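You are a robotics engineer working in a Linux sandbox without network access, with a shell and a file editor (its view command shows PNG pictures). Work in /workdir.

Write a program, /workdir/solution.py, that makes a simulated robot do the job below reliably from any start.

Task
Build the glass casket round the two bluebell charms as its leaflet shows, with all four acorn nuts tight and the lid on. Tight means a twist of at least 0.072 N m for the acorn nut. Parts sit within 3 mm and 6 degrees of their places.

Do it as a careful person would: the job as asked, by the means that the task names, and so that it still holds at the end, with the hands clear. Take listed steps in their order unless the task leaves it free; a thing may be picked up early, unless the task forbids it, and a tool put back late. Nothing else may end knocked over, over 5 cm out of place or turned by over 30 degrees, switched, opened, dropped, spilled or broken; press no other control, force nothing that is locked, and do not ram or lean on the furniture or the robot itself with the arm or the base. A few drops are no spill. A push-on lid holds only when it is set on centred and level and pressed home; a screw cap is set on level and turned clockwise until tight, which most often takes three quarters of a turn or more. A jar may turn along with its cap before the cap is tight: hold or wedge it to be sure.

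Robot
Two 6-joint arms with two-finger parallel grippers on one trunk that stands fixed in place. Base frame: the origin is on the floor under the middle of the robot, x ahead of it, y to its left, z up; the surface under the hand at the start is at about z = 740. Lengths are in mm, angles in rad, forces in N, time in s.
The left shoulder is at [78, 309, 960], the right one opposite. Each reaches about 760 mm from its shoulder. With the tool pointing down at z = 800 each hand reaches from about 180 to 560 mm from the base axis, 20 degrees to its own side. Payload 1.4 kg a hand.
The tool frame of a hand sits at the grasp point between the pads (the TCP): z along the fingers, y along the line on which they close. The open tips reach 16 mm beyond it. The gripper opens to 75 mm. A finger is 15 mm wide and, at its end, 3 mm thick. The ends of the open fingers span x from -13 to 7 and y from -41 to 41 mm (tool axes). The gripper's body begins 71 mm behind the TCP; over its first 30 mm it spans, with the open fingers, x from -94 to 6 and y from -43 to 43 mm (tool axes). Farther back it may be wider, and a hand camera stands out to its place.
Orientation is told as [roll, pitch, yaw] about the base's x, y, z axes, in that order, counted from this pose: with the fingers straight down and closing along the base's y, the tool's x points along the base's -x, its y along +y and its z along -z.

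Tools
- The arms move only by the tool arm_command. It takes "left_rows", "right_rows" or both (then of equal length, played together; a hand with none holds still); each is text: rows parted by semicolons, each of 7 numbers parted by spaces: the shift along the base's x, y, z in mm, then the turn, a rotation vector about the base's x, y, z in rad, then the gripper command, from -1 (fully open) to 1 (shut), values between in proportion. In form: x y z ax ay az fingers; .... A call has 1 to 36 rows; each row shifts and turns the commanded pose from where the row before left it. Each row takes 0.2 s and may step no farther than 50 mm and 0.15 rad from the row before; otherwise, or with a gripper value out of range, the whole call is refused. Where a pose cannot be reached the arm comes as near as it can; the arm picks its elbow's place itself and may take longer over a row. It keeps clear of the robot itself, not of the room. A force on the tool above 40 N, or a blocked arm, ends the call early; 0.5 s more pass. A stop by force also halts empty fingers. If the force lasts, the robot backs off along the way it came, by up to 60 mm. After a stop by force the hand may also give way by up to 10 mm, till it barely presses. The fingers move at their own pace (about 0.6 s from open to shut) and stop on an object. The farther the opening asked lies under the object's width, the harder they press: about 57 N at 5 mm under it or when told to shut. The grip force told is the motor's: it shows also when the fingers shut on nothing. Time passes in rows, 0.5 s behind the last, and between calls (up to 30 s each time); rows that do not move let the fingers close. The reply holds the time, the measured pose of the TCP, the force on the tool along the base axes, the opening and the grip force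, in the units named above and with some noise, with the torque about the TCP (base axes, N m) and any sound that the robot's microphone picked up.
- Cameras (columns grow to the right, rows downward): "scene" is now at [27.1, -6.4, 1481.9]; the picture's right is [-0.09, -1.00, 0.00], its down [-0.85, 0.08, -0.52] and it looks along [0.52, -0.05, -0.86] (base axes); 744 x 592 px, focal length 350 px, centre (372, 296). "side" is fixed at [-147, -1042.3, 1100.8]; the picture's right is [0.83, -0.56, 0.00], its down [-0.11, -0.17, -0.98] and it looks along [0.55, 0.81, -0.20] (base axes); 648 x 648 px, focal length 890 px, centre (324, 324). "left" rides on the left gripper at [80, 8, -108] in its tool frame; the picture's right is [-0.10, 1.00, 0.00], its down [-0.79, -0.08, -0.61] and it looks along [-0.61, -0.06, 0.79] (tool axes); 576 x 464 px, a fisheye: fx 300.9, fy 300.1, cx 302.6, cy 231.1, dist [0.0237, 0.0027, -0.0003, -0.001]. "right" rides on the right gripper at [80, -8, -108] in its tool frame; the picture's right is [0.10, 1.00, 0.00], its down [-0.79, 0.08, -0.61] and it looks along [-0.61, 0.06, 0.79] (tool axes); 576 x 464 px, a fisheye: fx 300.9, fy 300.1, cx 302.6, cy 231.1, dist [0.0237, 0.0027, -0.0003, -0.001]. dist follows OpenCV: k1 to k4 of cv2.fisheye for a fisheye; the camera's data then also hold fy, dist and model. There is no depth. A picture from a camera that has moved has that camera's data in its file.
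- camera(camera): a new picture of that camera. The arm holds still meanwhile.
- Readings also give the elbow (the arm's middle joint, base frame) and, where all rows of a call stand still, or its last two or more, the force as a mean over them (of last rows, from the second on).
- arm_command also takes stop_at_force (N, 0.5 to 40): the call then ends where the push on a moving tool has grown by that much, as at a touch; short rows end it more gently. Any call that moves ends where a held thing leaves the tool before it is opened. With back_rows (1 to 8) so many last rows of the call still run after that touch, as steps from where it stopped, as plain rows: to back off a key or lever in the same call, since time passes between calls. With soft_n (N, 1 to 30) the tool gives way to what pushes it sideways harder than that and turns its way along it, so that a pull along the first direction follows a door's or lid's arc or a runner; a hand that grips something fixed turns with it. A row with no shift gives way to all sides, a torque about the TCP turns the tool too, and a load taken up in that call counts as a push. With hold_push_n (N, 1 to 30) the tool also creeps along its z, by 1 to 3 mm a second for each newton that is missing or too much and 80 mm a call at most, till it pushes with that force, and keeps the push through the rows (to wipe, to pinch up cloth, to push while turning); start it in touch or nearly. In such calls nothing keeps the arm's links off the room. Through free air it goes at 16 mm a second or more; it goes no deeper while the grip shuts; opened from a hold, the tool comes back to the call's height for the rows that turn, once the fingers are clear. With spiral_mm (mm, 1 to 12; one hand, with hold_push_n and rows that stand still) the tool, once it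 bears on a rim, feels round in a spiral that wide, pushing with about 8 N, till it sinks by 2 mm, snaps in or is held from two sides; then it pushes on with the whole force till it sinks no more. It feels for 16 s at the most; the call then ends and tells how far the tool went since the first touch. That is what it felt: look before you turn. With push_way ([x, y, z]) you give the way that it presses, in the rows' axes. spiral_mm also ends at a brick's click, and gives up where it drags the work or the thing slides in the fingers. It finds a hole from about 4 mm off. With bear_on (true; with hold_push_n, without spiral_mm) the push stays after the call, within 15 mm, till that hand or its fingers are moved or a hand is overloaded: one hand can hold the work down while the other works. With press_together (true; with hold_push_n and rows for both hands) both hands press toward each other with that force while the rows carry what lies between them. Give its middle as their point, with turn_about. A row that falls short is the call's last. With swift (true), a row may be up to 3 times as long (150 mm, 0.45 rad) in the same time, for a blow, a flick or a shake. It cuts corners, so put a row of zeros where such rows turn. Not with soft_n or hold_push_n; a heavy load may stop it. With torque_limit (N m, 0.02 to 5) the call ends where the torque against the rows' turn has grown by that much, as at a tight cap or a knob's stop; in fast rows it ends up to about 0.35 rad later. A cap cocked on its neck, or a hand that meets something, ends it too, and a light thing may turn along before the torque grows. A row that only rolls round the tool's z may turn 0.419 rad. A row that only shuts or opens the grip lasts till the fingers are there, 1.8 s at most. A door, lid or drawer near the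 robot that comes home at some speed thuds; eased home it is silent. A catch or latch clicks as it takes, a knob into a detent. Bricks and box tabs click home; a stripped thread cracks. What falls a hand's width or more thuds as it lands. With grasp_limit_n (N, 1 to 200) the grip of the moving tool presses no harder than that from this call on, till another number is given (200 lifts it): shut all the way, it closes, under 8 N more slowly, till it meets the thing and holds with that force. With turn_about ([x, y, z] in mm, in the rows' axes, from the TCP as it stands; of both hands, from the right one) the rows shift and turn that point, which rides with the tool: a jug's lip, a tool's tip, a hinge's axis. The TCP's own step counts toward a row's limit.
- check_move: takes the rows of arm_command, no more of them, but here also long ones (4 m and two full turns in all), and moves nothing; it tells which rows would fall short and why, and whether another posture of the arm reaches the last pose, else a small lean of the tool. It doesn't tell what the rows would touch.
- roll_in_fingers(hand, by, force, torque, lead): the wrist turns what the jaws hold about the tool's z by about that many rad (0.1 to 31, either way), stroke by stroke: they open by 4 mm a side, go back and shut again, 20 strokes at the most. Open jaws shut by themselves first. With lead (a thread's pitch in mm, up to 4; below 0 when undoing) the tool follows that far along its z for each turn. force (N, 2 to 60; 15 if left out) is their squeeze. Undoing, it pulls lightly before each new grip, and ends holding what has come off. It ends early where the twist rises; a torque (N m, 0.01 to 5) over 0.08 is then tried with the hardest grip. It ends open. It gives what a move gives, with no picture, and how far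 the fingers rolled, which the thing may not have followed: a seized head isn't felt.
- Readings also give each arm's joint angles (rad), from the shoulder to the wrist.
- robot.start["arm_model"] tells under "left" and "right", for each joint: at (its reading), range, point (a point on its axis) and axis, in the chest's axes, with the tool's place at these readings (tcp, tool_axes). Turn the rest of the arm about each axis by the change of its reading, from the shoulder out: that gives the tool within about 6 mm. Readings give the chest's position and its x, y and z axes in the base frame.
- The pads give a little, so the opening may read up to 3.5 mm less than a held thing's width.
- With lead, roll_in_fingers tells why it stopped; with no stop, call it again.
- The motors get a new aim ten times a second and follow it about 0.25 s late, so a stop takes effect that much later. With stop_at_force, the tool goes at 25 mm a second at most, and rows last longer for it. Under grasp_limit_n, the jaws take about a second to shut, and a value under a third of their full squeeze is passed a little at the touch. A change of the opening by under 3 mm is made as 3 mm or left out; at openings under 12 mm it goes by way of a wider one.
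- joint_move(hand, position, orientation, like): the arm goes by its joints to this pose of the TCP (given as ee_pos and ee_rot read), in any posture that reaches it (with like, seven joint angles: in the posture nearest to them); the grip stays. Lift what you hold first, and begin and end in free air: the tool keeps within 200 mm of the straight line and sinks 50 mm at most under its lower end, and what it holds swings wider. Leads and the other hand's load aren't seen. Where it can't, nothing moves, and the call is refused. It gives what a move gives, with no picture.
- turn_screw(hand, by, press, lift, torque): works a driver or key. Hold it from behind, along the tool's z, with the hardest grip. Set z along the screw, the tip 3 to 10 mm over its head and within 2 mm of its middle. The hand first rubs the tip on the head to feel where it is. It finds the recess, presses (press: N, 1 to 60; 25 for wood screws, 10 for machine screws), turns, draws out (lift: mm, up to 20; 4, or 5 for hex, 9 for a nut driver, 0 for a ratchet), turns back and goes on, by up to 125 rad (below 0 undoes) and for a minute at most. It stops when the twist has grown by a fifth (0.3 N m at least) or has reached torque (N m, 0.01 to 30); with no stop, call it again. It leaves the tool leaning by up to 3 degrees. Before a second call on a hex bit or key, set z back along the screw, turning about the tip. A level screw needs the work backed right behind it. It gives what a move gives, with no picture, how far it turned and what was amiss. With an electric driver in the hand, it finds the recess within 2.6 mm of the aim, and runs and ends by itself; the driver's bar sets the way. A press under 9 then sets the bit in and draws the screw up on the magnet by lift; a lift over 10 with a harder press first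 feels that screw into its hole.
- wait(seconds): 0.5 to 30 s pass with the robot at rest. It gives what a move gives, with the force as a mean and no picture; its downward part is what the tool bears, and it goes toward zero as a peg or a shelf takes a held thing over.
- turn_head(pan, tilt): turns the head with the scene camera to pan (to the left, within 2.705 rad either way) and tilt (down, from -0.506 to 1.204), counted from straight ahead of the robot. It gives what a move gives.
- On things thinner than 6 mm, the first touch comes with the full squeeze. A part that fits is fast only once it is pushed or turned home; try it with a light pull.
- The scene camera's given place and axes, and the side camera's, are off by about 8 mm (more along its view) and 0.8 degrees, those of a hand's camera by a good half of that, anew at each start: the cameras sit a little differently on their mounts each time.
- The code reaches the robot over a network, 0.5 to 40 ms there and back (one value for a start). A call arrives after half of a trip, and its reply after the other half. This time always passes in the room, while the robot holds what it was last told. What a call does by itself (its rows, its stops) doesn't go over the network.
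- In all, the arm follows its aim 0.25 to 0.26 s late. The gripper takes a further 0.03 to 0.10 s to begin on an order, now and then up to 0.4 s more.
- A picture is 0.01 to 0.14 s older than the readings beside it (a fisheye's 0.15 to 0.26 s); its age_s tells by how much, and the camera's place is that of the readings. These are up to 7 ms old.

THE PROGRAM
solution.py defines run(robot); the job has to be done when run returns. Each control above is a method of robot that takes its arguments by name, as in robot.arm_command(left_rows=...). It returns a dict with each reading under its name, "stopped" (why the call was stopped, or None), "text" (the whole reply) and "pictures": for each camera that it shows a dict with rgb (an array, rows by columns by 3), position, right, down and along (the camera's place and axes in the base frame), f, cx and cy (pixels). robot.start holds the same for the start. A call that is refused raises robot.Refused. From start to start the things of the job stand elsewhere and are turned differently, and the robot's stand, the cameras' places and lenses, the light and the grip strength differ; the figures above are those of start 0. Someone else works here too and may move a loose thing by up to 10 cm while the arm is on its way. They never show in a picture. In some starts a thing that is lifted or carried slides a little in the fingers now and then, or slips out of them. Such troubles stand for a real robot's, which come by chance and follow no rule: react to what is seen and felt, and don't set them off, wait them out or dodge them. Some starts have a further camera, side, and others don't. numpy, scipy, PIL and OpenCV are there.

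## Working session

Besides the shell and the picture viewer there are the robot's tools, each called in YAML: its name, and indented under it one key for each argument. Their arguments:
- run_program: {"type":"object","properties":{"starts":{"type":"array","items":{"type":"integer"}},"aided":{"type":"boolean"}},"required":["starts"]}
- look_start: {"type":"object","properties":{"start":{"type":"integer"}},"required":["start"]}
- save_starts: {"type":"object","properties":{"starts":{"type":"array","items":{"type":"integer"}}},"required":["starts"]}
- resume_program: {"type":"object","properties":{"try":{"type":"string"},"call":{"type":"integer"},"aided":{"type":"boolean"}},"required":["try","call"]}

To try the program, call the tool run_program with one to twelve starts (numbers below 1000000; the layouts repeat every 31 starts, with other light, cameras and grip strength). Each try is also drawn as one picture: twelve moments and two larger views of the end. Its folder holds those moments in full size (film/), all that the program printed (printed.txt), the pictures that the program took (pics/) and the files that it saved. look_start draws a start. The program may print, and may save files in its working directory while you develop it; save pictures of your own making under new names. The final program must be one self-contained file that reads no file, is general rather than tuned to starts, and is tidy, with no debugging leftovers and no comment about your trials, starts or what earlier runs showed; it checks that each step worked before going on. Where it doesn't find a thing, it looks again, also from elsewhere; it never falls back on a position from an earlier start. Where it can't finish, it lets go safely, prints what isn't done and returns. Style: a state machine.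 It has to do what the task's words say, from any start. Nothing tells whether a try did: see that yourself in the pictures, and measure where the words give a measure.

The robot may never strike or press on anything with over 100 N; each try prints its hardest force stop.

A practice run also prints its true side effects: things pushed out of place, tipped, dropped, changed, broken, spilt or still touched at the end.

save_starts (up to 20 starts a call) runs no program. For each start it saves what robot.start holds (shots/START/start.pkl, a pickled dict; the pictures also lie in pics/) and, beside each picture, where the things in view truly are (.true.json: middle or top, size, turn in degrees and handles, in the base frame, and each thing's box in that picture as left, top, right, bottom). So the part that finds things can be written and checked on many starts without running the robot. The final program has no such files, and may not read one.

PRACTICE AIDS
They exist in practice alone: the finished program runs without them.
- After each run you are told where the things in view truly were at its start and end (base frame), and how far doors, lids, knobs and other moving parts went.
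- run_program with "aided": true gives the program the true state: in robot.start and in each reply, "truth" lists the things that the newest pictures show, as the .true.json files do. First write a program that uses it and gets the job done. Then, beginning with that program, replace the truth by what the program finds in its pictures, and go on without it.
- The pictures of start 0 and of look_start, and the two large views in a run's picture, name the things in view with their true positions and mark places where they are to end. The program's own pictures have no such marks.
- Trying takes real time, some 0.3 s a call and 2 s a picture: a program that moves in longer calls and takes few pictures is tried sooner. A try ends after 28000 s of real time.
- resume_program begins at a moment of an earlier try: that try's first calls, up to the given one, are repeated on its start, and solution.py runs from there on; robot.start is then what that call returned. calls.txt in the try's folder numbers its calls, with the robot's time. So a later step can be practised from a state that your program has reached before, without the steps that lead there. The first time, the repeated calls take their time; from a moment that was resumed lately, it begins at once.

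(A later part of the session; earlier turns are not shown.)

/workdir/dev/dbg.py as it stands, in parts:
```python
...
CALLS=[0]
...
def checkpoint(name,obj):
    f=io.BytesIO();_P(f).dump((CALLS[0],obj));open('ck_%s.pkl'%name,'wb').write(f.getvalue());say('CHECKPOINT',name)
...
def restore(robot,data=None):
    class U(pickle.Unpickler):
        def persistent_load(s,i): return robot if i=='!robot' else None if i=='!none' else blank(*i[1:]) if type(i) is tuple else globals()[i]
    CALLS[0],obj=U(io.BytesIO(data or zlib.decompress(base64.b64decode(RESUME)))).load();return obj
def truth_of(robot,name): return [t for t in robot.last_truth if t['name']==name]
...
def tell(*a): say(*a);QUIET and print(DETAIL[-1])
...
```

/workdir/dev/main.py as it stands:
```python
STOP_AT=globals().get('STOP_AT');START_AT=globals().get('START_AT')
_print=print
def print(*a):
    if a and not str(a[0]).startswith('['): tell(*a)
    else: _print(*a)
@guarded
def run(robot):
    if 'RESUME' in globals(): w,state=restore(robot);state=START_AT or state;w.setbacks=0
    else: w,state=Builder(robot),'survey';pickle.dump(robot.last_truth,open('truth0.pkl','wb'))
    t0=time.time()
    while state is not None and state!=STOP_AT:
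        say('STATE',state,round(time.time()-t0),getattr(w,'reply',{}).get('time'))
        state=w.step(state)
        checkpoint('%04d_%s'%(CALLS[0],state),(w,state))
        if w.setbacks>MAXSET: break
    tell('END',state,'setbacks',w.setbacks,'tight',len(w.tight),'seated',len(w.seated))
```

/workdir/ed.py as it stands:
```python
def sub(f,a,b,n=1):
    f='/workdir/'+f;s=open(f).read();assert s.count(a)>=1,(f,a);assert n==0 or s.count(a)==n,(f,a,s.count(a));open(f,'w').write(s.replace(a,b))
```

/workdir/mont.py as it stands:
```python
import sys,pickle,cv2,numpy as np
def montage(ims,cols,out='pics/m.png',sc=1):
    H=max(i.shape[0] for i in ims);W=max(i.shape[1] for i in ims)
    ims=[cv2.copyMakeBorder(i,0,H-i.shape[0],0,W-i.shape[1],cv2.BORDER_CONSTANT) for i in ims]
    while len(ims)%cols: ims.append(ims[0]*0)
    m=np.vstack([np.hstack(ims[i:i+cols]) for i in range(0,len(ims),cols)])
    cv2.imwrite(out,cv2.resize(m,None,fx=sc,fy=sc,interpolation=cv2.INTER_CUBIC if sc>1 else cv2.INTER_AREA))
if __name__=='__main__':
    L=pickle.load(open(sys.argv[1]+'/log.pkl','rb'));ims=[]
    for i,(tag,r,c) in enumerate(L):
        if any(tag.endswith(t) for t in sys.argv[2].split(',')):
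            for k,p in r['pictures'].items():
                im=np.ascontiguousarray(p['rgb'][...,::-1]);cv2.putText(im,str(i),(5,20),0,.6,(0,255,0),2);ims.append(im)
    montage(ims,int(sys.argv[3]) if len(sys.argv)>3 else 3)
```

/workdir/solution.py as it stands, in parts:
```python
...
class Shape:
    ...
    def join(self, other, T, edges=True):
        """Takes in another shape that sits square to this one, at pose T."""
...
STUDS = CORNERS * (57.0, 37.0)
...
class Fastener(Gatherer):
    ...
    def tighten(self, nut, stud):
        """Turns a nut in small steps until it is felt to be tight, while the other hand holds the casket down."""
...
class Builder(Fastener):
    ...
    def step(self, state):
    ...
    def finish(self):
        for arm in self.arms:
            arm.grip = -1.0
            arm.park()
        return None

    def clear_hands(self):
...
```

```bash
cd /workdir; cat src/f_chart.py; cat lib.py | head -80; ls runs; ls runs/031_start3 | head -60
```

```text
# ---------------------------------------------------------------- finding things by their colours

def pane_paint(k, half):
    """Where a pane shows in the rack, and where a longer one would."""
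    spots = [(s * x, (k - 1.5) * PANE_PITCH, z) for s in (1, -1) for x in (40, 45, 50) for z in (30, 40, 50)]
    return ("glass" if half > 40 else "no glass", spots)


# Points of each thing, and the colour that they show.
PAINT = {
    "cushion": [("crimson", patch(45, 25, 12, 9)), ("table", frame(55, 35, 6))],
    "rim board": [("brass", frame(57.5, 37.5, 21, 6)), ("cream", patch(20, 14, 8)), ("solid", frame(67, 47, 8)),
                  ("table", frame(78, 60, 8))],
    "lid": [("brass", [p for p in frame(51, 31, 10, 4) if abs(p[0]) + abs(p[1]) < 76]), ("table", frame(62, 42, 6)),
            ("blue", frame(38, 18, 8))],
    "base": [("wood", patch(44, 24, 12, 9)), ("solid", frame(61, 41, 12)), ("table", frame(73, 53, 8)),
             ("solid", [(x, y, z) for x, y in STUDS for z in (21, 30, 40, 50)] * 2)],
    "rack": [("solid", frame(61, 91, 8)), ("table", frame(72, 102, 8)), ("wood or brass", patch(24, 72, 21, 48) * 3)],
    "nut board": [("cream", patch(130, 30, 8, 15)), ("table", frame(142, 42, 6, 8))],
    "bead board": [("cream", frame(80, 70, 8) + patch(25, 25, 8, 51) * 4), ("table", frame(92, 82, 6)),
                   ("bead", [(x, y, 21) for x in (-50, 0, 50) for y in (-50, 0, 50)] * 2)],
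    "leaflet": [("paper", [(z * LEAFLET_LEAN, y, z) for z in (6, 30, 60, 90) for y in np.linspace(-205, 205, 30)]),
                ("table", [(-7, y, 0) for y in np.linspace(-220, 220, 60)]),
                ("table", [(z * LEAFLET_LEAN, y, z) for z in (0, 6, 12, 21, 30, 40) for y in (-220, 220)] * 3)],
    "rim": [("brass", frame(57.5, 37.5, 4, 5)), ("no brass", frame(70, 50, 4) + frame(45, 25, 4))],
}


def paint_of(thing):
    paint = PAINT[thing.kind]
    if thing.kind == "rack":
        return paint + [pane_paint(round(seat[1, 3] / PANE_PITCH + 1.5), part.solids[0, 1, 0]) for part, seat in thing.parts.items()]
    return [("solid" if thing.parts and tint == "wood" else tint, points) for tint, points in paint]


def ramp(value, zero, one):
    return np.clip((value - zero) / (one - zero), -1, 1)


def overlooks(view, spots):
    """Which spots of the table the camera sees, and steeply enough to tell small things."""
    eye = view.pose[:3, 3]
    spots = np.concatenate([spots[..., :2], np.full(spots.shape[:-1] + (1,), TABLE + 8)], -1)
    return view.shows(view.pixel(spots)) & (norm(spots[..., :2] - eye[:2], axis=-1) < 1.15 * (eye[2] - TABLE))


class Chart:
    """A picture sorted into colours, each told relative to the table's blue."""

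    def __init__(self, view, blue_spots):
        self.view, light = view, np.log(view.image + 4)
        hues = np.dstack([light[..., 0] - light[..., 2], light[..., 1] - (light[..., 0] + light[..., 2]) / 2, light.mean(2)])
        uv = view.pixel(np.c_[blue_spots, np.full(len(blue_spots), TABLE)])
        uv = uv[view.shows(uv)]
        seen = view.sample(uv[None], hues)[0] if len(uv) >= 20 else hues[view.hidden == 0][::20]
        red, green, light = (hues - np.median(seen[abs(seen[:, 0] - np.percentile(seen[:, 0], 20)) < 0.1], axis=0)).transpose(2, 0, 1)
        table = ramp(np.hypot(red, 2.2 * green), 0.18, 0.08)
        brass = np.minimum(ramp(red, 0.58, 0.8), ramp(green, 0.05, 0.11))
        cream = np.minimum(ramp(np.hypot(red - 0.38, 2.2 * green), 0.2, 0.1), ramp(light, -0.9, -0.7))
        glass = ramp(green - 0.1 * np.maximum(red - 0.4, 0), 0.035, 0.06)
        self.tints = {
            "table": table, "solid": -table, "blue": ramp(red, 0.3, 0.15), "brass": brass, "no brass": -brass,
            "pure brass": np.minimum(brass, ramp(green, 0.11, 0.16)),
            "dark or brass": np.maximum(brass, np.minimum(-table, ramp(light, -0.1, -0.3))),
            "cream": cream, "glass": glass, "no glass": -glass, "bead": -np.maximum(cream, table),
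            "crimson": np.minimum(ramp(green, -0.2, -0.35), ramp(red, 0.3, 0.5)), "wood or brass": ramp(red, 0.5, 0.7),
            "wood": np.minimum(ramp(np.hypot(red - 0.72, 2.5 * (green + 0.05)), 0.33, 0.18), ramp(light, -0.1, -0.3)),
            "paper": np.minimum(ramp(red, 0.15, 0.25), np.maximum(ramp(light, 0, 0.15), 0))}

    def values(self, tint, points):
        """How well each point shows that colour, from -1 to 1; 0 where it is not seen."""
        uv = self.view.pixel(points)
        return self.view.sample(uv, self.tints[tint]) * self.view.shows(uv)

    def merits(self, paint, poses):
        """How well a thing at each of the poses matches the picture, at most 1."""
        poses = np.array(poses)
        return sum(self.values(tint, np.array(points) @ poses[:, :3, :3].transpose(0, 2, 1) + poses[:, None, :3, 3]).sum(1)
                   for tint, points in paint) / sum(len(points) for _, points in paint)

    def locate(self, paint, near, radius, turn=np.pi, cell=5.0):
        """The best match for a thing within that radius of a pose, and turned by no more than `turn` from it."""
        pad = int(max(np.abs(points).max() for _, points in paint) * 1.3 / cell) + 2
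        n = int(radius / cell)
        axis = np.arange(-n - pad, n + pad + 1) * cell
        grid = np.stack(np.meshgrid(axis, axis, [0.0], indexing="ij"), -1)[:, :, 0] + near[:3, 3]
        layers = {(tint, z): self.values(tint, grid + (0, 0, z)) for tint, points in paint for z in {p[2] for p in points}}
        outside = 1e6 * (norm(grid[pad:-pad, pad:-pad] - near[:3, 3], axis=2) > radius)
        starts = []
        for yaw in heading(near) + np.linspace(-turn, turn, int(turn / 0.07) + 2):
            total = sum(layers[tint, p[2]][i:i + 2 * n + 1, j:j + 2 * n + 1] for tint, points in paint
                        for p, (i, j, _) in zip(points, np.round(points @ rz(yaw).T / cell).astype(int) + pad)) - outside
            i, j = np.unravel_index(total.argmax(), total.shape)
            starts.append((total[i, j], flat(*grid[i + pad, j + pad], yaw)))
        return best(self.climb(paint, T) for _, T in sorted(starts, key=lambda start: -start[0])[:4])

    def climb(self, paint, T):
        for step in (3, 3, 2, 1.5, 1, 0.5):
            trials = [moved(T, np.array([x, y, 0, 0, 0, a / 80]) * step) for x, y, a in itertools.product((0, -1, 1), repeat=3)]
            merits = self.merits(paint, trials)
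            T = trials[merits.argmax()]
        return Fit(T, merits.max())

    def table_outline(self):
        axis = np.arange(-900.0, 901, 5)
        blue = self.values("table", np.stack(np.meshgrid(axis + 400, axis, [TABLE], indexing="ij"), -1)[:, :, 0]) > 0.5
        blue = cv2.morphologyEx(blue.astype(np.uint8), cv2.MORPH_OPEN, np.ones((3, 3)))
        _, labels, sizes, _ = cv2.connectedComponentsWithStats(cv2.dilate(blue, np.ones((9, 9))))
        cells = np.argwhere((labels == sizes[1:, -1].argmax() + 1) & (blue > 0))
        return cv2.convexHull((axis[cells] + (400, 0)).astype(np.float32))[:, 0]

    def small_things(self, close=True):
        """What looks like a nut or a charm: (merit, kind, place), best first."""
        eye, cell = self.view.pose[:3, 3], 1.5
        axis = np.arange(-1.2, 1.2, cell / (eye[2] - TABLE)) * (eye[2] - TABLE)
        grid = np.stack(np.meshgrid(axis + eye[0], axis + eye[1], [TABLE + 9], indexing="ij"), -1)[:, :, 0]
        r = norm(np.indices((37, 37)) - 18, axis=0) * cell

        def mean(image, inner, outer):
            ring = ((r >= inner) & (r < outer)).astype(np.float32)
            return cv2.filter2D(image, -1, ring / ring.sum())

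        if close:
            brass = self.values("pure brass", grid)
            ring = mean(cv2.dilate(brass, np.ones((3, 3))), 14.5, 17.5)
            maps = {"charm": (3 * ring - mean(brass, 0, 9) - mean(brass, 24, 27)) / 5 + 0.2,
                    "nut": (mean(brass, 0, 5.5) - mean(brass, 12, 16)) / 2}
        else:
            dark, brass = self.values("dark or brass", grid), self.values("brass", grid)
            maps = {"charm": mean(dark, 10, 17) * 0.9 - mean(dark, 23, 27) * 0.4 + 0.1,
                    "nut": (mean(brass, 0, 4) + mean(dark, 0, 5.5) - 2 * mean(dark, 12, 16)) / 4}
        kept, seen = [], overlooks(self.view, grid)
        for kind, merit in maps.items():
            peaks = np.argwhere((merit == cv2.dilate(merit, np.ones((9, 9)))) & (merit > (0.55 if close else 0.33)) & seen)
            for i, j in sorted(peaks, key=lambda peak: -merit[tuple(peak)]):
                if all(norm(grid[i, j] - place) > (26 if other == "charm" else 11) for _, other, place in kept):
                    kept.append((merit[i, j], kind, grid[i, j]))
        return sorted(kept, key=lambda entry: -entry[0])


GRID = np.array(list(itertools.product(range(160, 820, 12), range(-540, 541, 12))), float)
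LEAST_MERIT = {"cushion": 0.5, "rim board": 0.5, "lid": 0.5, "base": 0.5, "rack": 0.42, "nut board": 0.5, "leaflet": 0.5}


def lay_out(view):
    """The large things, and the table's outline, as the head's camera shows them."""
    scene = Scene()
    chart = Chart(view.without(*scene.add("slab", np.eye(4)).bodies()), GRID)
    scene.outline = chart.table_outline()

    def add(thing, radius, turn, least):
        fit = chart.locate(paint_of(thing), thing.pose, radius, turn)
        say(thing.kind, fit.score)
        if fit.score > least:
            thing.put(fit.pose)
            scene.things += [thing, *thing.parts]
            chart.view = chart.view.without(*thing.bodies(), margin=0)

    for kind, least in LEAST_MERIT.items():
        thing = Thing(kind, flat(470, 30, TABLE, 0))
        if kind == "rack":
            thing.parts = {Thing(name + " pane", None): shift(0, (k - 1.5) * PANE_PITCH, BOARD)
                           for k, name in enumerate(("short", "long") * 2)}
        add(thing, 540, np.pi, least)
    for board in scene.all("rim board"):
        scene.add("rim", board.pose @ shift(z=RIM_REST))
    for leaflet in scene.all("leaflet"):
        depth = apply(inv(leaflet.pose), np.c_[scene.outline, scene.outline[:, 0]])[:, 0].max()
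        scene.add("wall", leaflet.pose @ shift(max(depth, 180)))
    # The other kit stands to the right, in line with this one.
    for leaflet, board in zip(scene.all("leaflet"), scene.all("nut board")):
        add(Thing("leaflet", leaflet.pose @ shift(y=-700)), 150, 0.1, 0.15)
        add(Thing("bead board", flat(*board.place, heading(leaflet.pose)) @ shift(y=-140)), 130, 0.1, 0.15)
    return scene
import glob,pickle,json,sys,os,time
for f in sorted(glob.glob('/workdir/src/*.py')): exec(compile(open(f).read(),f,'exec'))
np.set_printoptions(precision=2,suppress=True,linewidth=170)
from mont import montage
def show(T): return '(%.1f %.1f %.1f yaw %.1f slant %.1f)'%(*T[:3,3],heading(T)/DEG,slant(T)/DEG)
_logs={}
def logof(run):
    if run not in _logs: _logs[run]={e['index']:e for e in pickle.load(open(f'/workdir/runs/{run}/log.pkl','rb'))}
    return _logs[run]
def getview(run,i):
    e=logof(run)[i]
    if 'rgb' not in e['lens']: return oldview(run,i)
    v=View({**e['lens'],'rgb':cv2.imdecode(e['lens']['rgb'],1)});v.pose=e['pose'];v.e=e;v.gap=e['gap'];v.tool=e['tool'];v.index=i
    v.things={}
    for k,T in e['things']: v.things.setdefault(k,[]).append(T)
    for s in gripper_solids(e['gap']): v.hide(apply(inv(e['mount']),s))
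    return v
def dif(A,B):
    e=between(A,B);return '(%.2f %.2f %.2f | %.2f %.2f %.2f)'%(*e[:3],*e[3:]/DEG)
def bgr(v): return np.ascontiguousarray(v.rgb[...,::-1])
def sheet(run,idx,cols=3,sc=1):
    ims=[]
    for i in idx or logof(run):
        a=bgr(getview(run,i));cv2.putText(a,str(i),(5,22),0,.7,(0,0,255),2);ims.append(a)
    montage(ims,cols,sc=sc)
def picfile(run,i):
    calls=[l.split() for l in open(f'/workdir/runs/{run}/calls.txt')];cams=[int(c[0]) for c in calls if 'camera' in c]
    fs=sorted([f for f in glob.glob(f'/workdir/runs/{run}/pics/*.png') if int(os.path.basename(f).split('_')[0])>0],key=lambda f:int(os.path.basename(f).split('_')[0]))
    if len(fs)==len(cams): return fs[cams.index(i)]
    p=logof(run)[i]['lens']['position']
    return min(fs,key=lambda f:norm(np.array(json.load(open(f[:-4]+'.json')).get('position',(0,0,0)))-p))
def oldview(run,i):
    e=logof(run)[i];f=picfile(run,i)
    v=View({**e['lens'],'rgb':np.ascontiguousarray(cv2.imread(f)[...,::-1])});v.pose=e['pose'];v.e=e
    if 'mount' in e:
        v.gap=e['gap']
        for s in gripper_solids(e['gap']): v.hide(apply(inv(e['mount']),s))
    return v
def zoom(v,box,s,gain=1.3):
    x0,y0,x1,y1=box
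    a=cv2.warpAffine(np.ascontiguousarray(v.rgb[...,::-1]),np.array([[1/s,0,x0],[0,1/s,y0]]),(int((x1-x0)*s),int((y1-y0)*s)),flags=cv2.INTER_CUBIC|cv2.WARP_INVERSE_MAP)
    return (255*(a/255.)**(1/gain)).astype(np.uint8)
def dots(a,uv,box,s,col,r=1):
    for u in np.reshape(uv,(-1,2)): cv2.circle(a,tuple(np.round((u-box[:2])*s*8).astype(int)),int(8*r),col,-1,cv2.LINE_AA,3)
def draw(v,shape,T,s=None,box=None,gain=1.3,W=750):
    P,uv,t,n=edge_pixels(v,shape,T);off,st=nearest_edges(v,uv,t,n,2,1)
    box=np.array((*(uv.min(0)-10),*(uv.max(0)+10)) if box is None else box,float)
    s=s or W/max(box[2]-box[0],(box[3]-box[1])*1.3)
    a=zoom(v,box,s,gain);ok=(abs(off)<.7)&(st>0);dots(a,uv[ok],box,s,(0,255,0));dots(a,uv[~ok],box,s,(0,0,255));return a
def moves(run,lo=0,hi=1e9):
    for m in pickle.load(open(f'/workdir/runs/{run}/moves.pkl','rb')):
        if lo<=m['call']<=hi:
            s=1 if m['arm']=='left' else -1
            a=forward(s,m['qa']);r=forward(s,m['q'])
            print(m['call'],m['arm'][0],'K' if m['known'] else '?',m['n'],m['hold'],np.round(m['pose'][:3,3],1),'lag',np.round(r[:3,3]-a[:3,3],1),'F',m['force'],m['gap'],m['opt'] or '')
def load(path):
    G=globals()
    class U(pickle.Unpickler):
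        def persistent_load(s,i): return None if i in('!robot','!none') or type(i) is tuple else G[i]
    return U(open('/workdir/runs/'+path,'rb')).load()[1]
def plot(sc,extra=(),s=1.0,pts=()):
    a=np.full((int(800*s),int(1300*s),3),255,np.uint8)
    px=lambda P:np.round(np.c_[(550-P[:,1])*s,(900-P[:,0])*s]).astype(np.int32)
    if sc.outline is not None: cv2.polylines(a,[px(np.array(sc.outline))],True,(255,120,0),1)
    for side in(1,-1):
        for r in(460,525,680): cv2.circle(a,tuple(px(shoulder(side)[None])[0].tolist()),int(r*s),(220,220,220),1)
    for t in list(sc.things)+list(extra):
        for lo,hi in t.solids: cv2.polylines(a,[cv2.convexHull(px(apply(t.pose,box_corners(lo,hi))))],True,(0,0,255) if t in extra else (0,0,0) if t.kind in SOLIDS else (0,150,0),1)
    for p in pts: cv2.circle(a,tuple(px(np.array(p)[None])[0].tolist()),3,(255,0,255),-1)
    return a
003_start3
004_start3
005_start3
006_start3
006_start8
007_start8
008_start8
009_start8
010_start8
011_start18
011_start3
011_start8
012_start3
013_start3
014_start3
015_start31
015_start32
015_start33
015_start34
015_start35
015_start36
015_start37
015_start38
015_start39
015_start40
015_start41
016_start13
016_start31
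016_start38
017_start3
018_start3
019_start3
020_start3
021_start3
022_start3
023_start3
024_start3
025_start3
026_start3
027_start3
028_start3
029_start32
029_start35
029_start36
030_start32
030_start35
030_start36
030_start41
030_start43
030_start46
030_start47
030_start48
030_start50
030_start53
030_start56
030_start57
031_start0
031_start3
031_start6
031_start8
calls.txt
ck_0043_find_parts.pkl
ck_0073_place_base.pkl
ck_0088_place_base.pkl
ck_0108_place_base.pkl
ck_0130_fit_cushion.pkl
ck_0130_place_base.pkl
ck_0164_fit_cushion.pkl
ck_0164_recover.pkl
ck_0202_fit_charms.pkl
ck_0243_fit_charms.pkl
ck_0306_fit_charms.pkl
ck_0306_recover.pkl
ck_0308_recover.pkl
ck_0366_recover.pkl
ck_0419_recover.pkl
detail.txt
film
film.png
log.pkl
moves.pkl
pics
printed.txt
solution.py
truth0.pkl
```

View /workdir/start0/pics/000_scene.png

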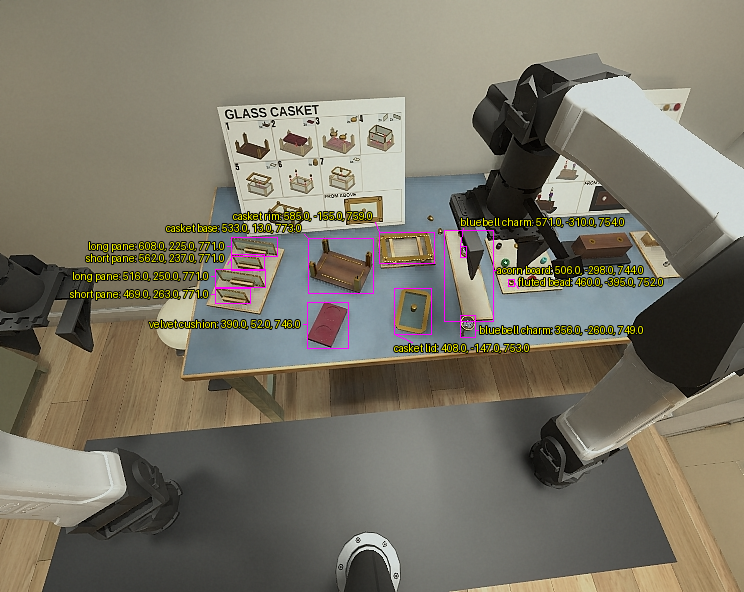

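```bash
cd /workdir; for s in 0 6 8; do echo == $s; ls runs/031_start$s | grep ck_ | tr '\n' ' '; echo; tail -n 25 runs/031_start$s/detail.txt | cut -c1-170; done; head -3 runs/031_start0/calls.txt; tail -2 runs/031_start0/calls.txt
```

```text
== 0
ck_0043_find_parts.pkl ck_0081_place_base.pkl ck_0098_place_base.pkl ck_0117_fit_cushion.pkl ck_0117_place_base.pkl ck_0145_fit_charms.pkl ck_0197_fit_charms.pkl ck_0220_fit_charms.pkl ck_0220_fit_panes.pkl ck_0271_fit_panes.pkl ck_0307_fit_panes.pkl ck_0307_recover.pkl ck_0337_fit_panes.pkl ck_0380_fit_panes.pkl ck_0380_recover.pkl ck_0426_fit_panes.pkl ck_0426_recover.pkl ck_0456_fit_panes.pkl ck_0473_fit_panes.pkl ck_0506_fit_panes.pkl ck_0506_return_rack.pkl ck_0521_fit_rim.pkl ck_0521_gather_nuts.pkl ck_0521_return_rack.pkl ck_0565_fit_nuts.pkl ck_0584_recover.pkl ck_0591_fit_nuts.pkl ck_0636_fit_nuts.pkl ck_0781_fit_nuts.pkl ck_0883_recover.pkl 
[804]    nut height 0.6 5.0 0.14 [ 0.02 -0.09  4.08] base (-0.14 -0.93 0.22 | 0.00 0.00 0.19) turned 697.5
[809]    stroke 0.0 11.7 [-0.1  0.8  1.8]
[814] sight right base True (-0.23 -0.04 -0.19 | 0.00 0.00 0.31) None 41
[814]    nut height 0.58 6.0 0.17 [0.03 0.23 6.26] base (-0.23 -0.04 -0.19 | 0.00 0.00 0.31) turned 930.0
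[819]    stroke -0.01 11.7 [0.1 0.2 2.6]
[824] sight right base True (-0.99 -0.08 0.04 | 0.00 0.00 0.25) None 42
[824]    nut height 0.59 4.5 0.18 [0.01 0.02 3.99] base (-0.99 -0.08 0.04 | 0.00 0.00 0.25) turned 1162.5
[830]    stroke 0.01 11.7 [0.8 0.5 3.2]
[835] sight right base True (-0.10 -0.10 0.04 | 0.00 0.00 0.08) None 43
[835]    nut height 0.6 5.0 0.14 [-0.03  0.02  6.39] base (-0.10 -0.10 0.04 | 0.00 0.00 0.08) turned 1395.0
[839]    stroke 0.0 12.0 [0.2 0.3 3. ]
[844] sight right base True (-0.26 0.02 -0.05 | 0.00 0.00 0.32) None 44
[844]    nut height 0.58 4.0 0.15 [-0.04 -0.16  2.87] base (-0.26 0.02 -0.05 | 0.00 0.00 0.32) turned 1627.5
[851]    stroke 0.01 11.7 [0.5 0.2 1.8]
[856] sight right base True (-0.28 -0.04 -0.20 | 0.00 0.00 -0.02) None 45
[856]    nut height 0.6 4.0 0.12 [ 0.02 -0.03  2.7 ] base (-0.28 -0.04 -0.20 | 0.00 0.00 -0.02) turned 1860.0
[861]    stroke -0.01 11.7 [0.6 0.3 1. ]
[866] sight right base True (0.38 -0.26 0.29 | 0.00 0.00 0.23) None 46
[866]    nut height 0.61 3.0 0.18 [-0.03 -0.06  2.75] base (0.38 -0.26 0.29 | 0.00 0.00 0.23) turned 2092.5
[872]    stroke 0.03 12.0 [ 1.1 -0.5  1.6]
[874] take nut right tilt 40 cost 15.17 (634.0 -272.2 740.0 yaw 0.0 slant 0.0) -> (352.0 144.0 740.0 yaw -60.0 slant 0.0)
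[876]    confirm nut 0.48 [ 1.38 -0.64  0.1 ]
[883] fit_nuts: the fingers missed the nut
[883] CHECKPOINT 0883_recover
[883] END recover setbacks 5 tight 0 seated 10
== 6
ck_0043_find_parts.pkl ck_0073_place_base.pkl ck_0092_place_base.pkl ck_0116_fit_cushion.pkl ck_0116_place_base.pkl ck_0124_fit_cushion.pkl ck_0124_recover.pkl ck_0126_recover.pkl ck_0129_fit_cushion.pkl ck_0137_recover.pkl ck_0139_recover.pkl ck_0143_fit_cushion.pkl ck_0145_recover.pkl 
[129]    review rack 0.78 0.78 (0.00 0.00 0.00 | 0.00 0.00 -0.03)
[129]    review rim 0.78 0.79 (-4.00 -0.50 0.00 | 0.00 0.00 -1.46)
[129] CHECKPOINT 0129_fit_cushion
[129] STATE fit_cushion 288 280.7
[129] take cushion left tilt 5 cost 0.25 (441.7 178.0 739.4 yaw 53.2 slant 0.0) -> (369.3 -0.9 752.6 yaw -90.0 slant 0.0)
[131] sight left cushion True (-0.21 0.15 0.02 | 0.00 0.00 -0.07) None 4
[137] STOP arm_command stopped in row 33 (left hand): the held thing left the tool; the commanded pose is now the measured one
[137] fit_cushion: the left arm was stopped: stopped in row 33 (left hand): the held thing left the tool; the commanded pose is now the measured one
[137] CHECKPOINT 0137_recover
[137] STATE recover 312 302.7
[139] recover: the cushion slipped out of the fingers
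[139] CHECKPOINT 0139_recover
[139] STATE recover 318 310.6
[143]    review cushion -0.35 0.38 (-52.50 -123.00 0.00 | 0.04 0.50 68.62)
[143]    review lid 0.94 0.94 (-1.50 7.50 0.00 | 0.00 0.00 -1.10)
[143]    review base 0.7 0.7 (-1.50 0.00 0.00 | 0.00 0.00 0.38)
[143]    review rack 0.79 0.79 (0.00 0.00 0.00 | 0.00 0.00 -0.03)
[143]    review rim 0.79 0.79 (-4.00 -0.50 0.00 | 0.00 0.00 -1.46)
[143] CHECKPOINT 0143_fit_cushion
[143] STATE fit_cushion 326 318.9
[143] take cushion left tilt 5 cost 0.25 (441.6 175.4 767.3 yaw 52.6 slant 0.5) -> (369.3 -0.8 752.6 yaw -90.0 slant 0.0)
[145] sight left cushion False (0.00 0.00 0.00 | 0.00 0.00 0.00) None None
[145] fit_cushion: the cushion is not where it was
[145] CHECKPOINT 0145_recover
[145] END recover setbacks 5 tight 0 seated 0
== 8
ck_0043_find_parts.pkl ck_0072_place_base.pkl ck_0081_recover.pkl ck_0084_recover.pkl ck_0088_place_base.pkl ck_0111_fit_cushion.pkl ck_0111_place_base.pkl ck_0113_recover.pkl ck_0116_fit_cushion.pkl ck_0118_recover.pkl ck_0121_fit_cushion.pkl ck_0123_recover.pkl 
[113] STATE recover 285 268.4
[116]    review cushion -0.05 0.23 (-50.00 -98.00 0.00 | -0.26 0.32 -11.74)
[116]    review lid 0.93 0.93 (-0.50 0.00 0.00 | 0.00 0.00 -0.33)
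[116]    review base 0.8 0.8 (-2.50 2.50 0.00 | 0.00 0.00 -2.48)
[116]    review rack 0.75 0.75 (-1.50 1.00 0.00 | 0.00 0.00 -0.03)
[116]    review rim 0.82 0.82 (-4.00 0.00 0.00 | 0.00 0.00 -0.69)
[116] CHECKPOINT 0116_fit_cushion
[116] STATE fit_cushion 292 275.2
[116] take cushion left tilt 5 cost 0.25 (403.5 73.4 770.3 yaw -167.7 slant 0.4) -> (369.1 9.7 753.1 yaw 89.4 slant 0.0)
[118] sight left cushion False (0.00 0.00 0.00 | 0.00 0.00 0.00) None None
[118] fit_cushion: the cushion is not where it was
[118] CHECKPOINT 0118_recover
[118] STATE recover 297 281.7
[121]    review cushion -0.05 0.23 (-50.00 -98.00 0.00 | -0.26 0.32 -11.74)
[121]    review lid 0.93 0.93 (-0.50 0.00 0.00 | 0.00 0.00 -0.33)
[121]    review base 0.8 0.8 (-3.00 4.50 0.00 | 0.00 0.00 3.20)
[121]    review rack 0.75 0.75 (-1.50 1.00 0.00 | 0.00 0.00 -0.03)
[121]    review rim 0.83 0.83 (-4.00 0.00 0.00 | 0.00 0.00 -0.69)
[121] CHECKPOINT 0121_fit_cushion
[121] STATE fit_cushion 304 288.8
[121] take cushion left tilt 5 cost 0.25 (403.5 73.4 770.3 yaw -167.7 slant 0.4) -> (369.1 9.7 753.1 yaw 89.4 slant 0.0)
[123] sight left cushion False (0.00 0.00 0.00 | 0.00 0.00 0.00) None None
[123] fit_cushion: the cushion is not where it was
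[123] CHECKPOINT 0123_recover
[123] END recover setbacks 5 tight 0 seated 0
1 0.8 s joint_move
2 4.1 s arm_command
3 4.8 s joint_move
882 1543.0 s arm_command
883 1545.1 s arm_command
```

```bash
cd /workdir; cat > build.py <<'EOF'
import sys,glob,base64,zlib,pickle,pickletools,os
src=''.join(open(f).read() for f in sorted(glob.glob('/workdir/src/*.py')))
extra='';res={}
for n in sys.argv[1:]:
    if n.endswith('.pkl'):
        d=open(n,'rb').read();call=next(a for op,a,_ in pickletools.genops(d) if op.name.startswith('BININT'))
        t=[float(l.split()[1]) for l in open(os.path.dirname(n)+'/calls.txt') if l.split()[0]==str(call)][0]
        res[t]=base64.b64encode(zlib.compress(d));print(os.path.dirname(n).split('/')[-1],'call',call,'time',t)
    elif '=' in n: extra+='\n'+n+'\n'
    else: extra+='\n\n'+open('/workdir/dev/'+n+'.py').read()
if res: extra+='\nRESUME=%r\n'%res
open('/workdir/solution.py','w').write(src+extra)
compile(src+extra,'solution.py','exec')
EOF
python3 - <<'EOF'
from ed import sub
sub('dev/dbg.py',"zlib.decompress(base64.b64decode(RESUME))","zlib.decompress(base64.b64decode(RESUME[min(RESUME,key=lambda t:abs(t-robot.start['time']))]))")
sub('dev/main.py',"if 'RESUME' in globals(): w","if robot.start['time']>0: w")
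EOF
cat ed.py
cat > dev/e7.py <<'EOF'
@guarded
def run(robot):
    w,state=restore(robot);w.lost=[];w.clear_hands()
    ks=list(w.nuts)
    tell('nuts',ks)
    for k in ks:
        try: w.tighten(w.nuts[k],STUDS[k])
        except Trouble as t: tell('trouble',t);w.clear_hands()
        checkpoint('%04d_tight'%CALLS[0],(w,'fit_lid'))
    tell(w.step('fit_lid'))
    checkpoint('%04d_lid'%CALLS[0],(w,'finish'))
    w.finish()
EOF
python3 build.py dbg runs/031_start0/ck_0883_recover.pkl QUIET=False e7
```

```text
def sub(f,a,b,n=1):
    f='/workdir/'+f;s=open(f).read();assert s.count(a)>=1,(f,a);assert n==0 or s.count(a)==n,(f,a,s.count(a));open(f,'w').write(s.replace(a,b))
031_start0 call 883 time 1545.1
```

resume_program:
  try: "031_start0"
  call: 883
  aided: true

```text
start 0: the program ran to its end; ended at 1751 s after 151 calls; force stops 0; side effects: none; picture: runs/032_start0/film.png
truly, at the start (base frame, mm): casket base middle [533.0, 13.0, 773.0], turned -116.0 degrees; velvet cushion middle [390.0, 52.0, 746.0], turned 155.0 degrees; bluebell charm middle [571.0, -310.0, 754.0], turned -86.0 degrees; bluebell charm middle [356.0, -260.0, 749.0], turned 58.0 degrees; long pane middle [608.0, 225.0, 771.0], turned -105.0 degrees; short pane middle [562.0, 237.0, 771.0], turned -105.0 degrees; long pane middle [516.0, 250.0, 771.0], turned -105.0 degrees; short pane middle [469.0, 263.0, 771.0], turned -105.0 degrees; casket rim middle [585.0, -155.0, 759.0], turned -90.0 degrees; casket lid middle [408.0, -147.0, 753.0], turned -18.0 degrees; acorn nut middle [617.0, -306.0, 755.0], turned 154.0 degrees; acorn nut middle [685.0, -240.0, 747.0], turned -150.0 degrees; acorn nut middle [642.0, -256.0, 747.0], turned -6.0 degrees;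 acorn nut middle [515.0, -321.0, 755.0], turned 73.0 degrees; acorn board middle [506.0, -298.0, 744.0], turned -92.0 degrees; fluted bead middle [460.0, -395.0, 752.0], turned 0.0 degrees
truly, at the end (base frame, mm): casket base middle [370.0, 16.0, 773.0], turned -88.0 degrees; velvet cushion middle [371.0, 16.0, 758.0], turned 92.0 degrees; bluebell charm middle [363.0, -9.0, 767.0], turned 90.0 degrees; bluebell charm middle [362.0, 42.0, 767.0], turned 87.0 degrees; long pane middle [334.0, 15.0, 775.0], turned -88.0 degrees; short pane middle [372.0, -41.0, 775.0], turned 2.0 degrees; long pane middle [407.0, 17.0, 775.0], turned -88.0 degrees; short pane middle [368.0, 73.0, 775.0], turned 2.0 degrees; casket rim middle [371.0, 16.0, 800.0], turned 92.0 degrees; casket lid middle [371.0, 16.0, 809.0], turned 92.0 degrees; acorn nut middle [335.0, -42.0, 811.0], turned 12.0 degrees; acorn nut middle [685.0, -240.0, 747.0], turned -150.0 degrees; acorn nut middle [647.0, -250.0, 746.0], turned 68.0 degrees; acorn nut middle [409.0, -40.0, 811.0], turned 157.0 degrees; glass pearl middle [460.0, -495.0, 755.0], turned 0.0 degrees; faceted bead middle [460.0, -445.0, 758.0], turned 0.0 degrees
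ne 47
[898]    nut height 0.49 -1.5 0.16 [-0.01  0.01 -1.61] base (1.08 -0.39 -0.19 | 0.00 0.00 -0.67) turned 2325.0
[912]    felt [0.04, 0.04, 0.07, 0.08, 0.01, 0.02, 0.07, 0.08, 0.08] 11.4
[916] sight right base True (-0.30 0.01 0.13 | 0.00 0.00 0.25) None 48
[916]    nut height 0.5 -1.5 0.22 [-0.23  0.16 -0.89] base (-0.30 0.01 0.13 | 0.00 0.00 0.25) turned 2325.0
[931]    felt [-0.03, 0.01, 0.15, 0.09, 0.16, 0.13, 0.15, 0.11, 0.15] 12.0
[935] sight right base True (-0.21 0.00 0.14 | 0.00 0.00 -0.47) None 49
[935]    nut height 0.45 -1.5 0.19 [-0.28  0.18 -1.08] base (-0.21 0.00 0.14 | 0.00 0.00 -0.47) turned 2325.0
[943]    felt [0.06, 0.19, 0.17] 11.7
[946] CHECKPOINT 0946_tight
[946]    steady (array([-69.,   9.]), 50, 90, 13)
[950] sight left base True (-1.00 0.64 -0.56 | 0.00 0.00 -0.15) 49 49
[958]    helper -1.83 (0.78 -2.84 -1.83 | -1.75 0.26 -0.79) [-0.9  0.7  3.2]
[959] sight right base True (0.51 -0.64 0.62 | 0.00 0.00 -0.28) None 50
[959]    nut height 0.44 6.5 0.07 [-0.04  0.1   6.26] base (0.51 -0.64 0.62 | 0.00 0.00 -0.28) turned 2325.0
[972]    felt [-0.01, 0.07, 0.07, 0.09, 0.1, 0.11, 0.11, 0.13, 0.14] 11.4
[976] sight right base True (-1.05 0.09 0.04 | 0.00 0.00 0.05) None 51
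[976]    nut height 0.45 5.5 0.16 [-0.02  0.09  5.  ] base (-1.05 0.09 0.04 | 0.00 0.00 0.05) turned 2325.0
[986]    felt [0.02, 0.17, 0.13, 0.16, 0.16] 11.4
[989] CHECKPOINT 0989_tight
[989] take lid right tilt 0 cost 0.0 (407.3 -155.4 739.2 yaw -19.2 slant 0.0) -> (373.7 8.1 798.5 yaw 92.5 slant 0.0)
[992] sight right lid True (0.21 -0.21 -0.84 | 0.00 0.00 0.16) 3 3
[1000]    hold lid 0.63 89 (0.58 -0.13 1.30 | -0.27 0.10 0.10)
[1000] sight right base True (1.25 1.33 -0.87 | 0.00 0.00 -1.70) 51 52
[1000]    miss [ -2.39   1.81 -17.47] [-0.23 -0.04 -0.79]
[1011]    hold lid 0.49 89 (-0.13 -0.03 0.10 | 0.39 -0.20 -0.07)
[1011] sight right base True (-0.69 0.38 0.10 | 0.00 0.00 -0.04) 52 53
[1011]    miss [-1.42 -0.04 -0.77] [-0.22  0.46 -0.58]
[1016]    hold lid 0.47 89 (-0.03 -0.01 0.05 | -0.02 -0.06 0.01)
[1016] sight right base True (-0.59 0.21 -0.14 | 0.00 0.00 0.01) 53 53
[1016]    miss [-0.32  0.16  0.76] [-0.05 -0.05  0.2 ]
[1023] lid -1.33 (0.38 0.22 -1.33 | 0.26 -0.13 -0.16) [-1.2 -0.2  0.7]
[1028] lid -2.32 (0.74 0.48 -2.32 | 0.42 -0.25 -0.22) [1.8 2.6 7. ]
[1032] sight right base True (0.66 -0.25 0.87 | 0.00 0.00 -0.07) 53 53
[1032]    left lid 0.49 [-0.11  0.38 -1.44] [ 1.07 -0.26 -0.16]
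[1032] finish
[1032] CHECKPOINT 1032_lid
[1034] real time 375.33
```

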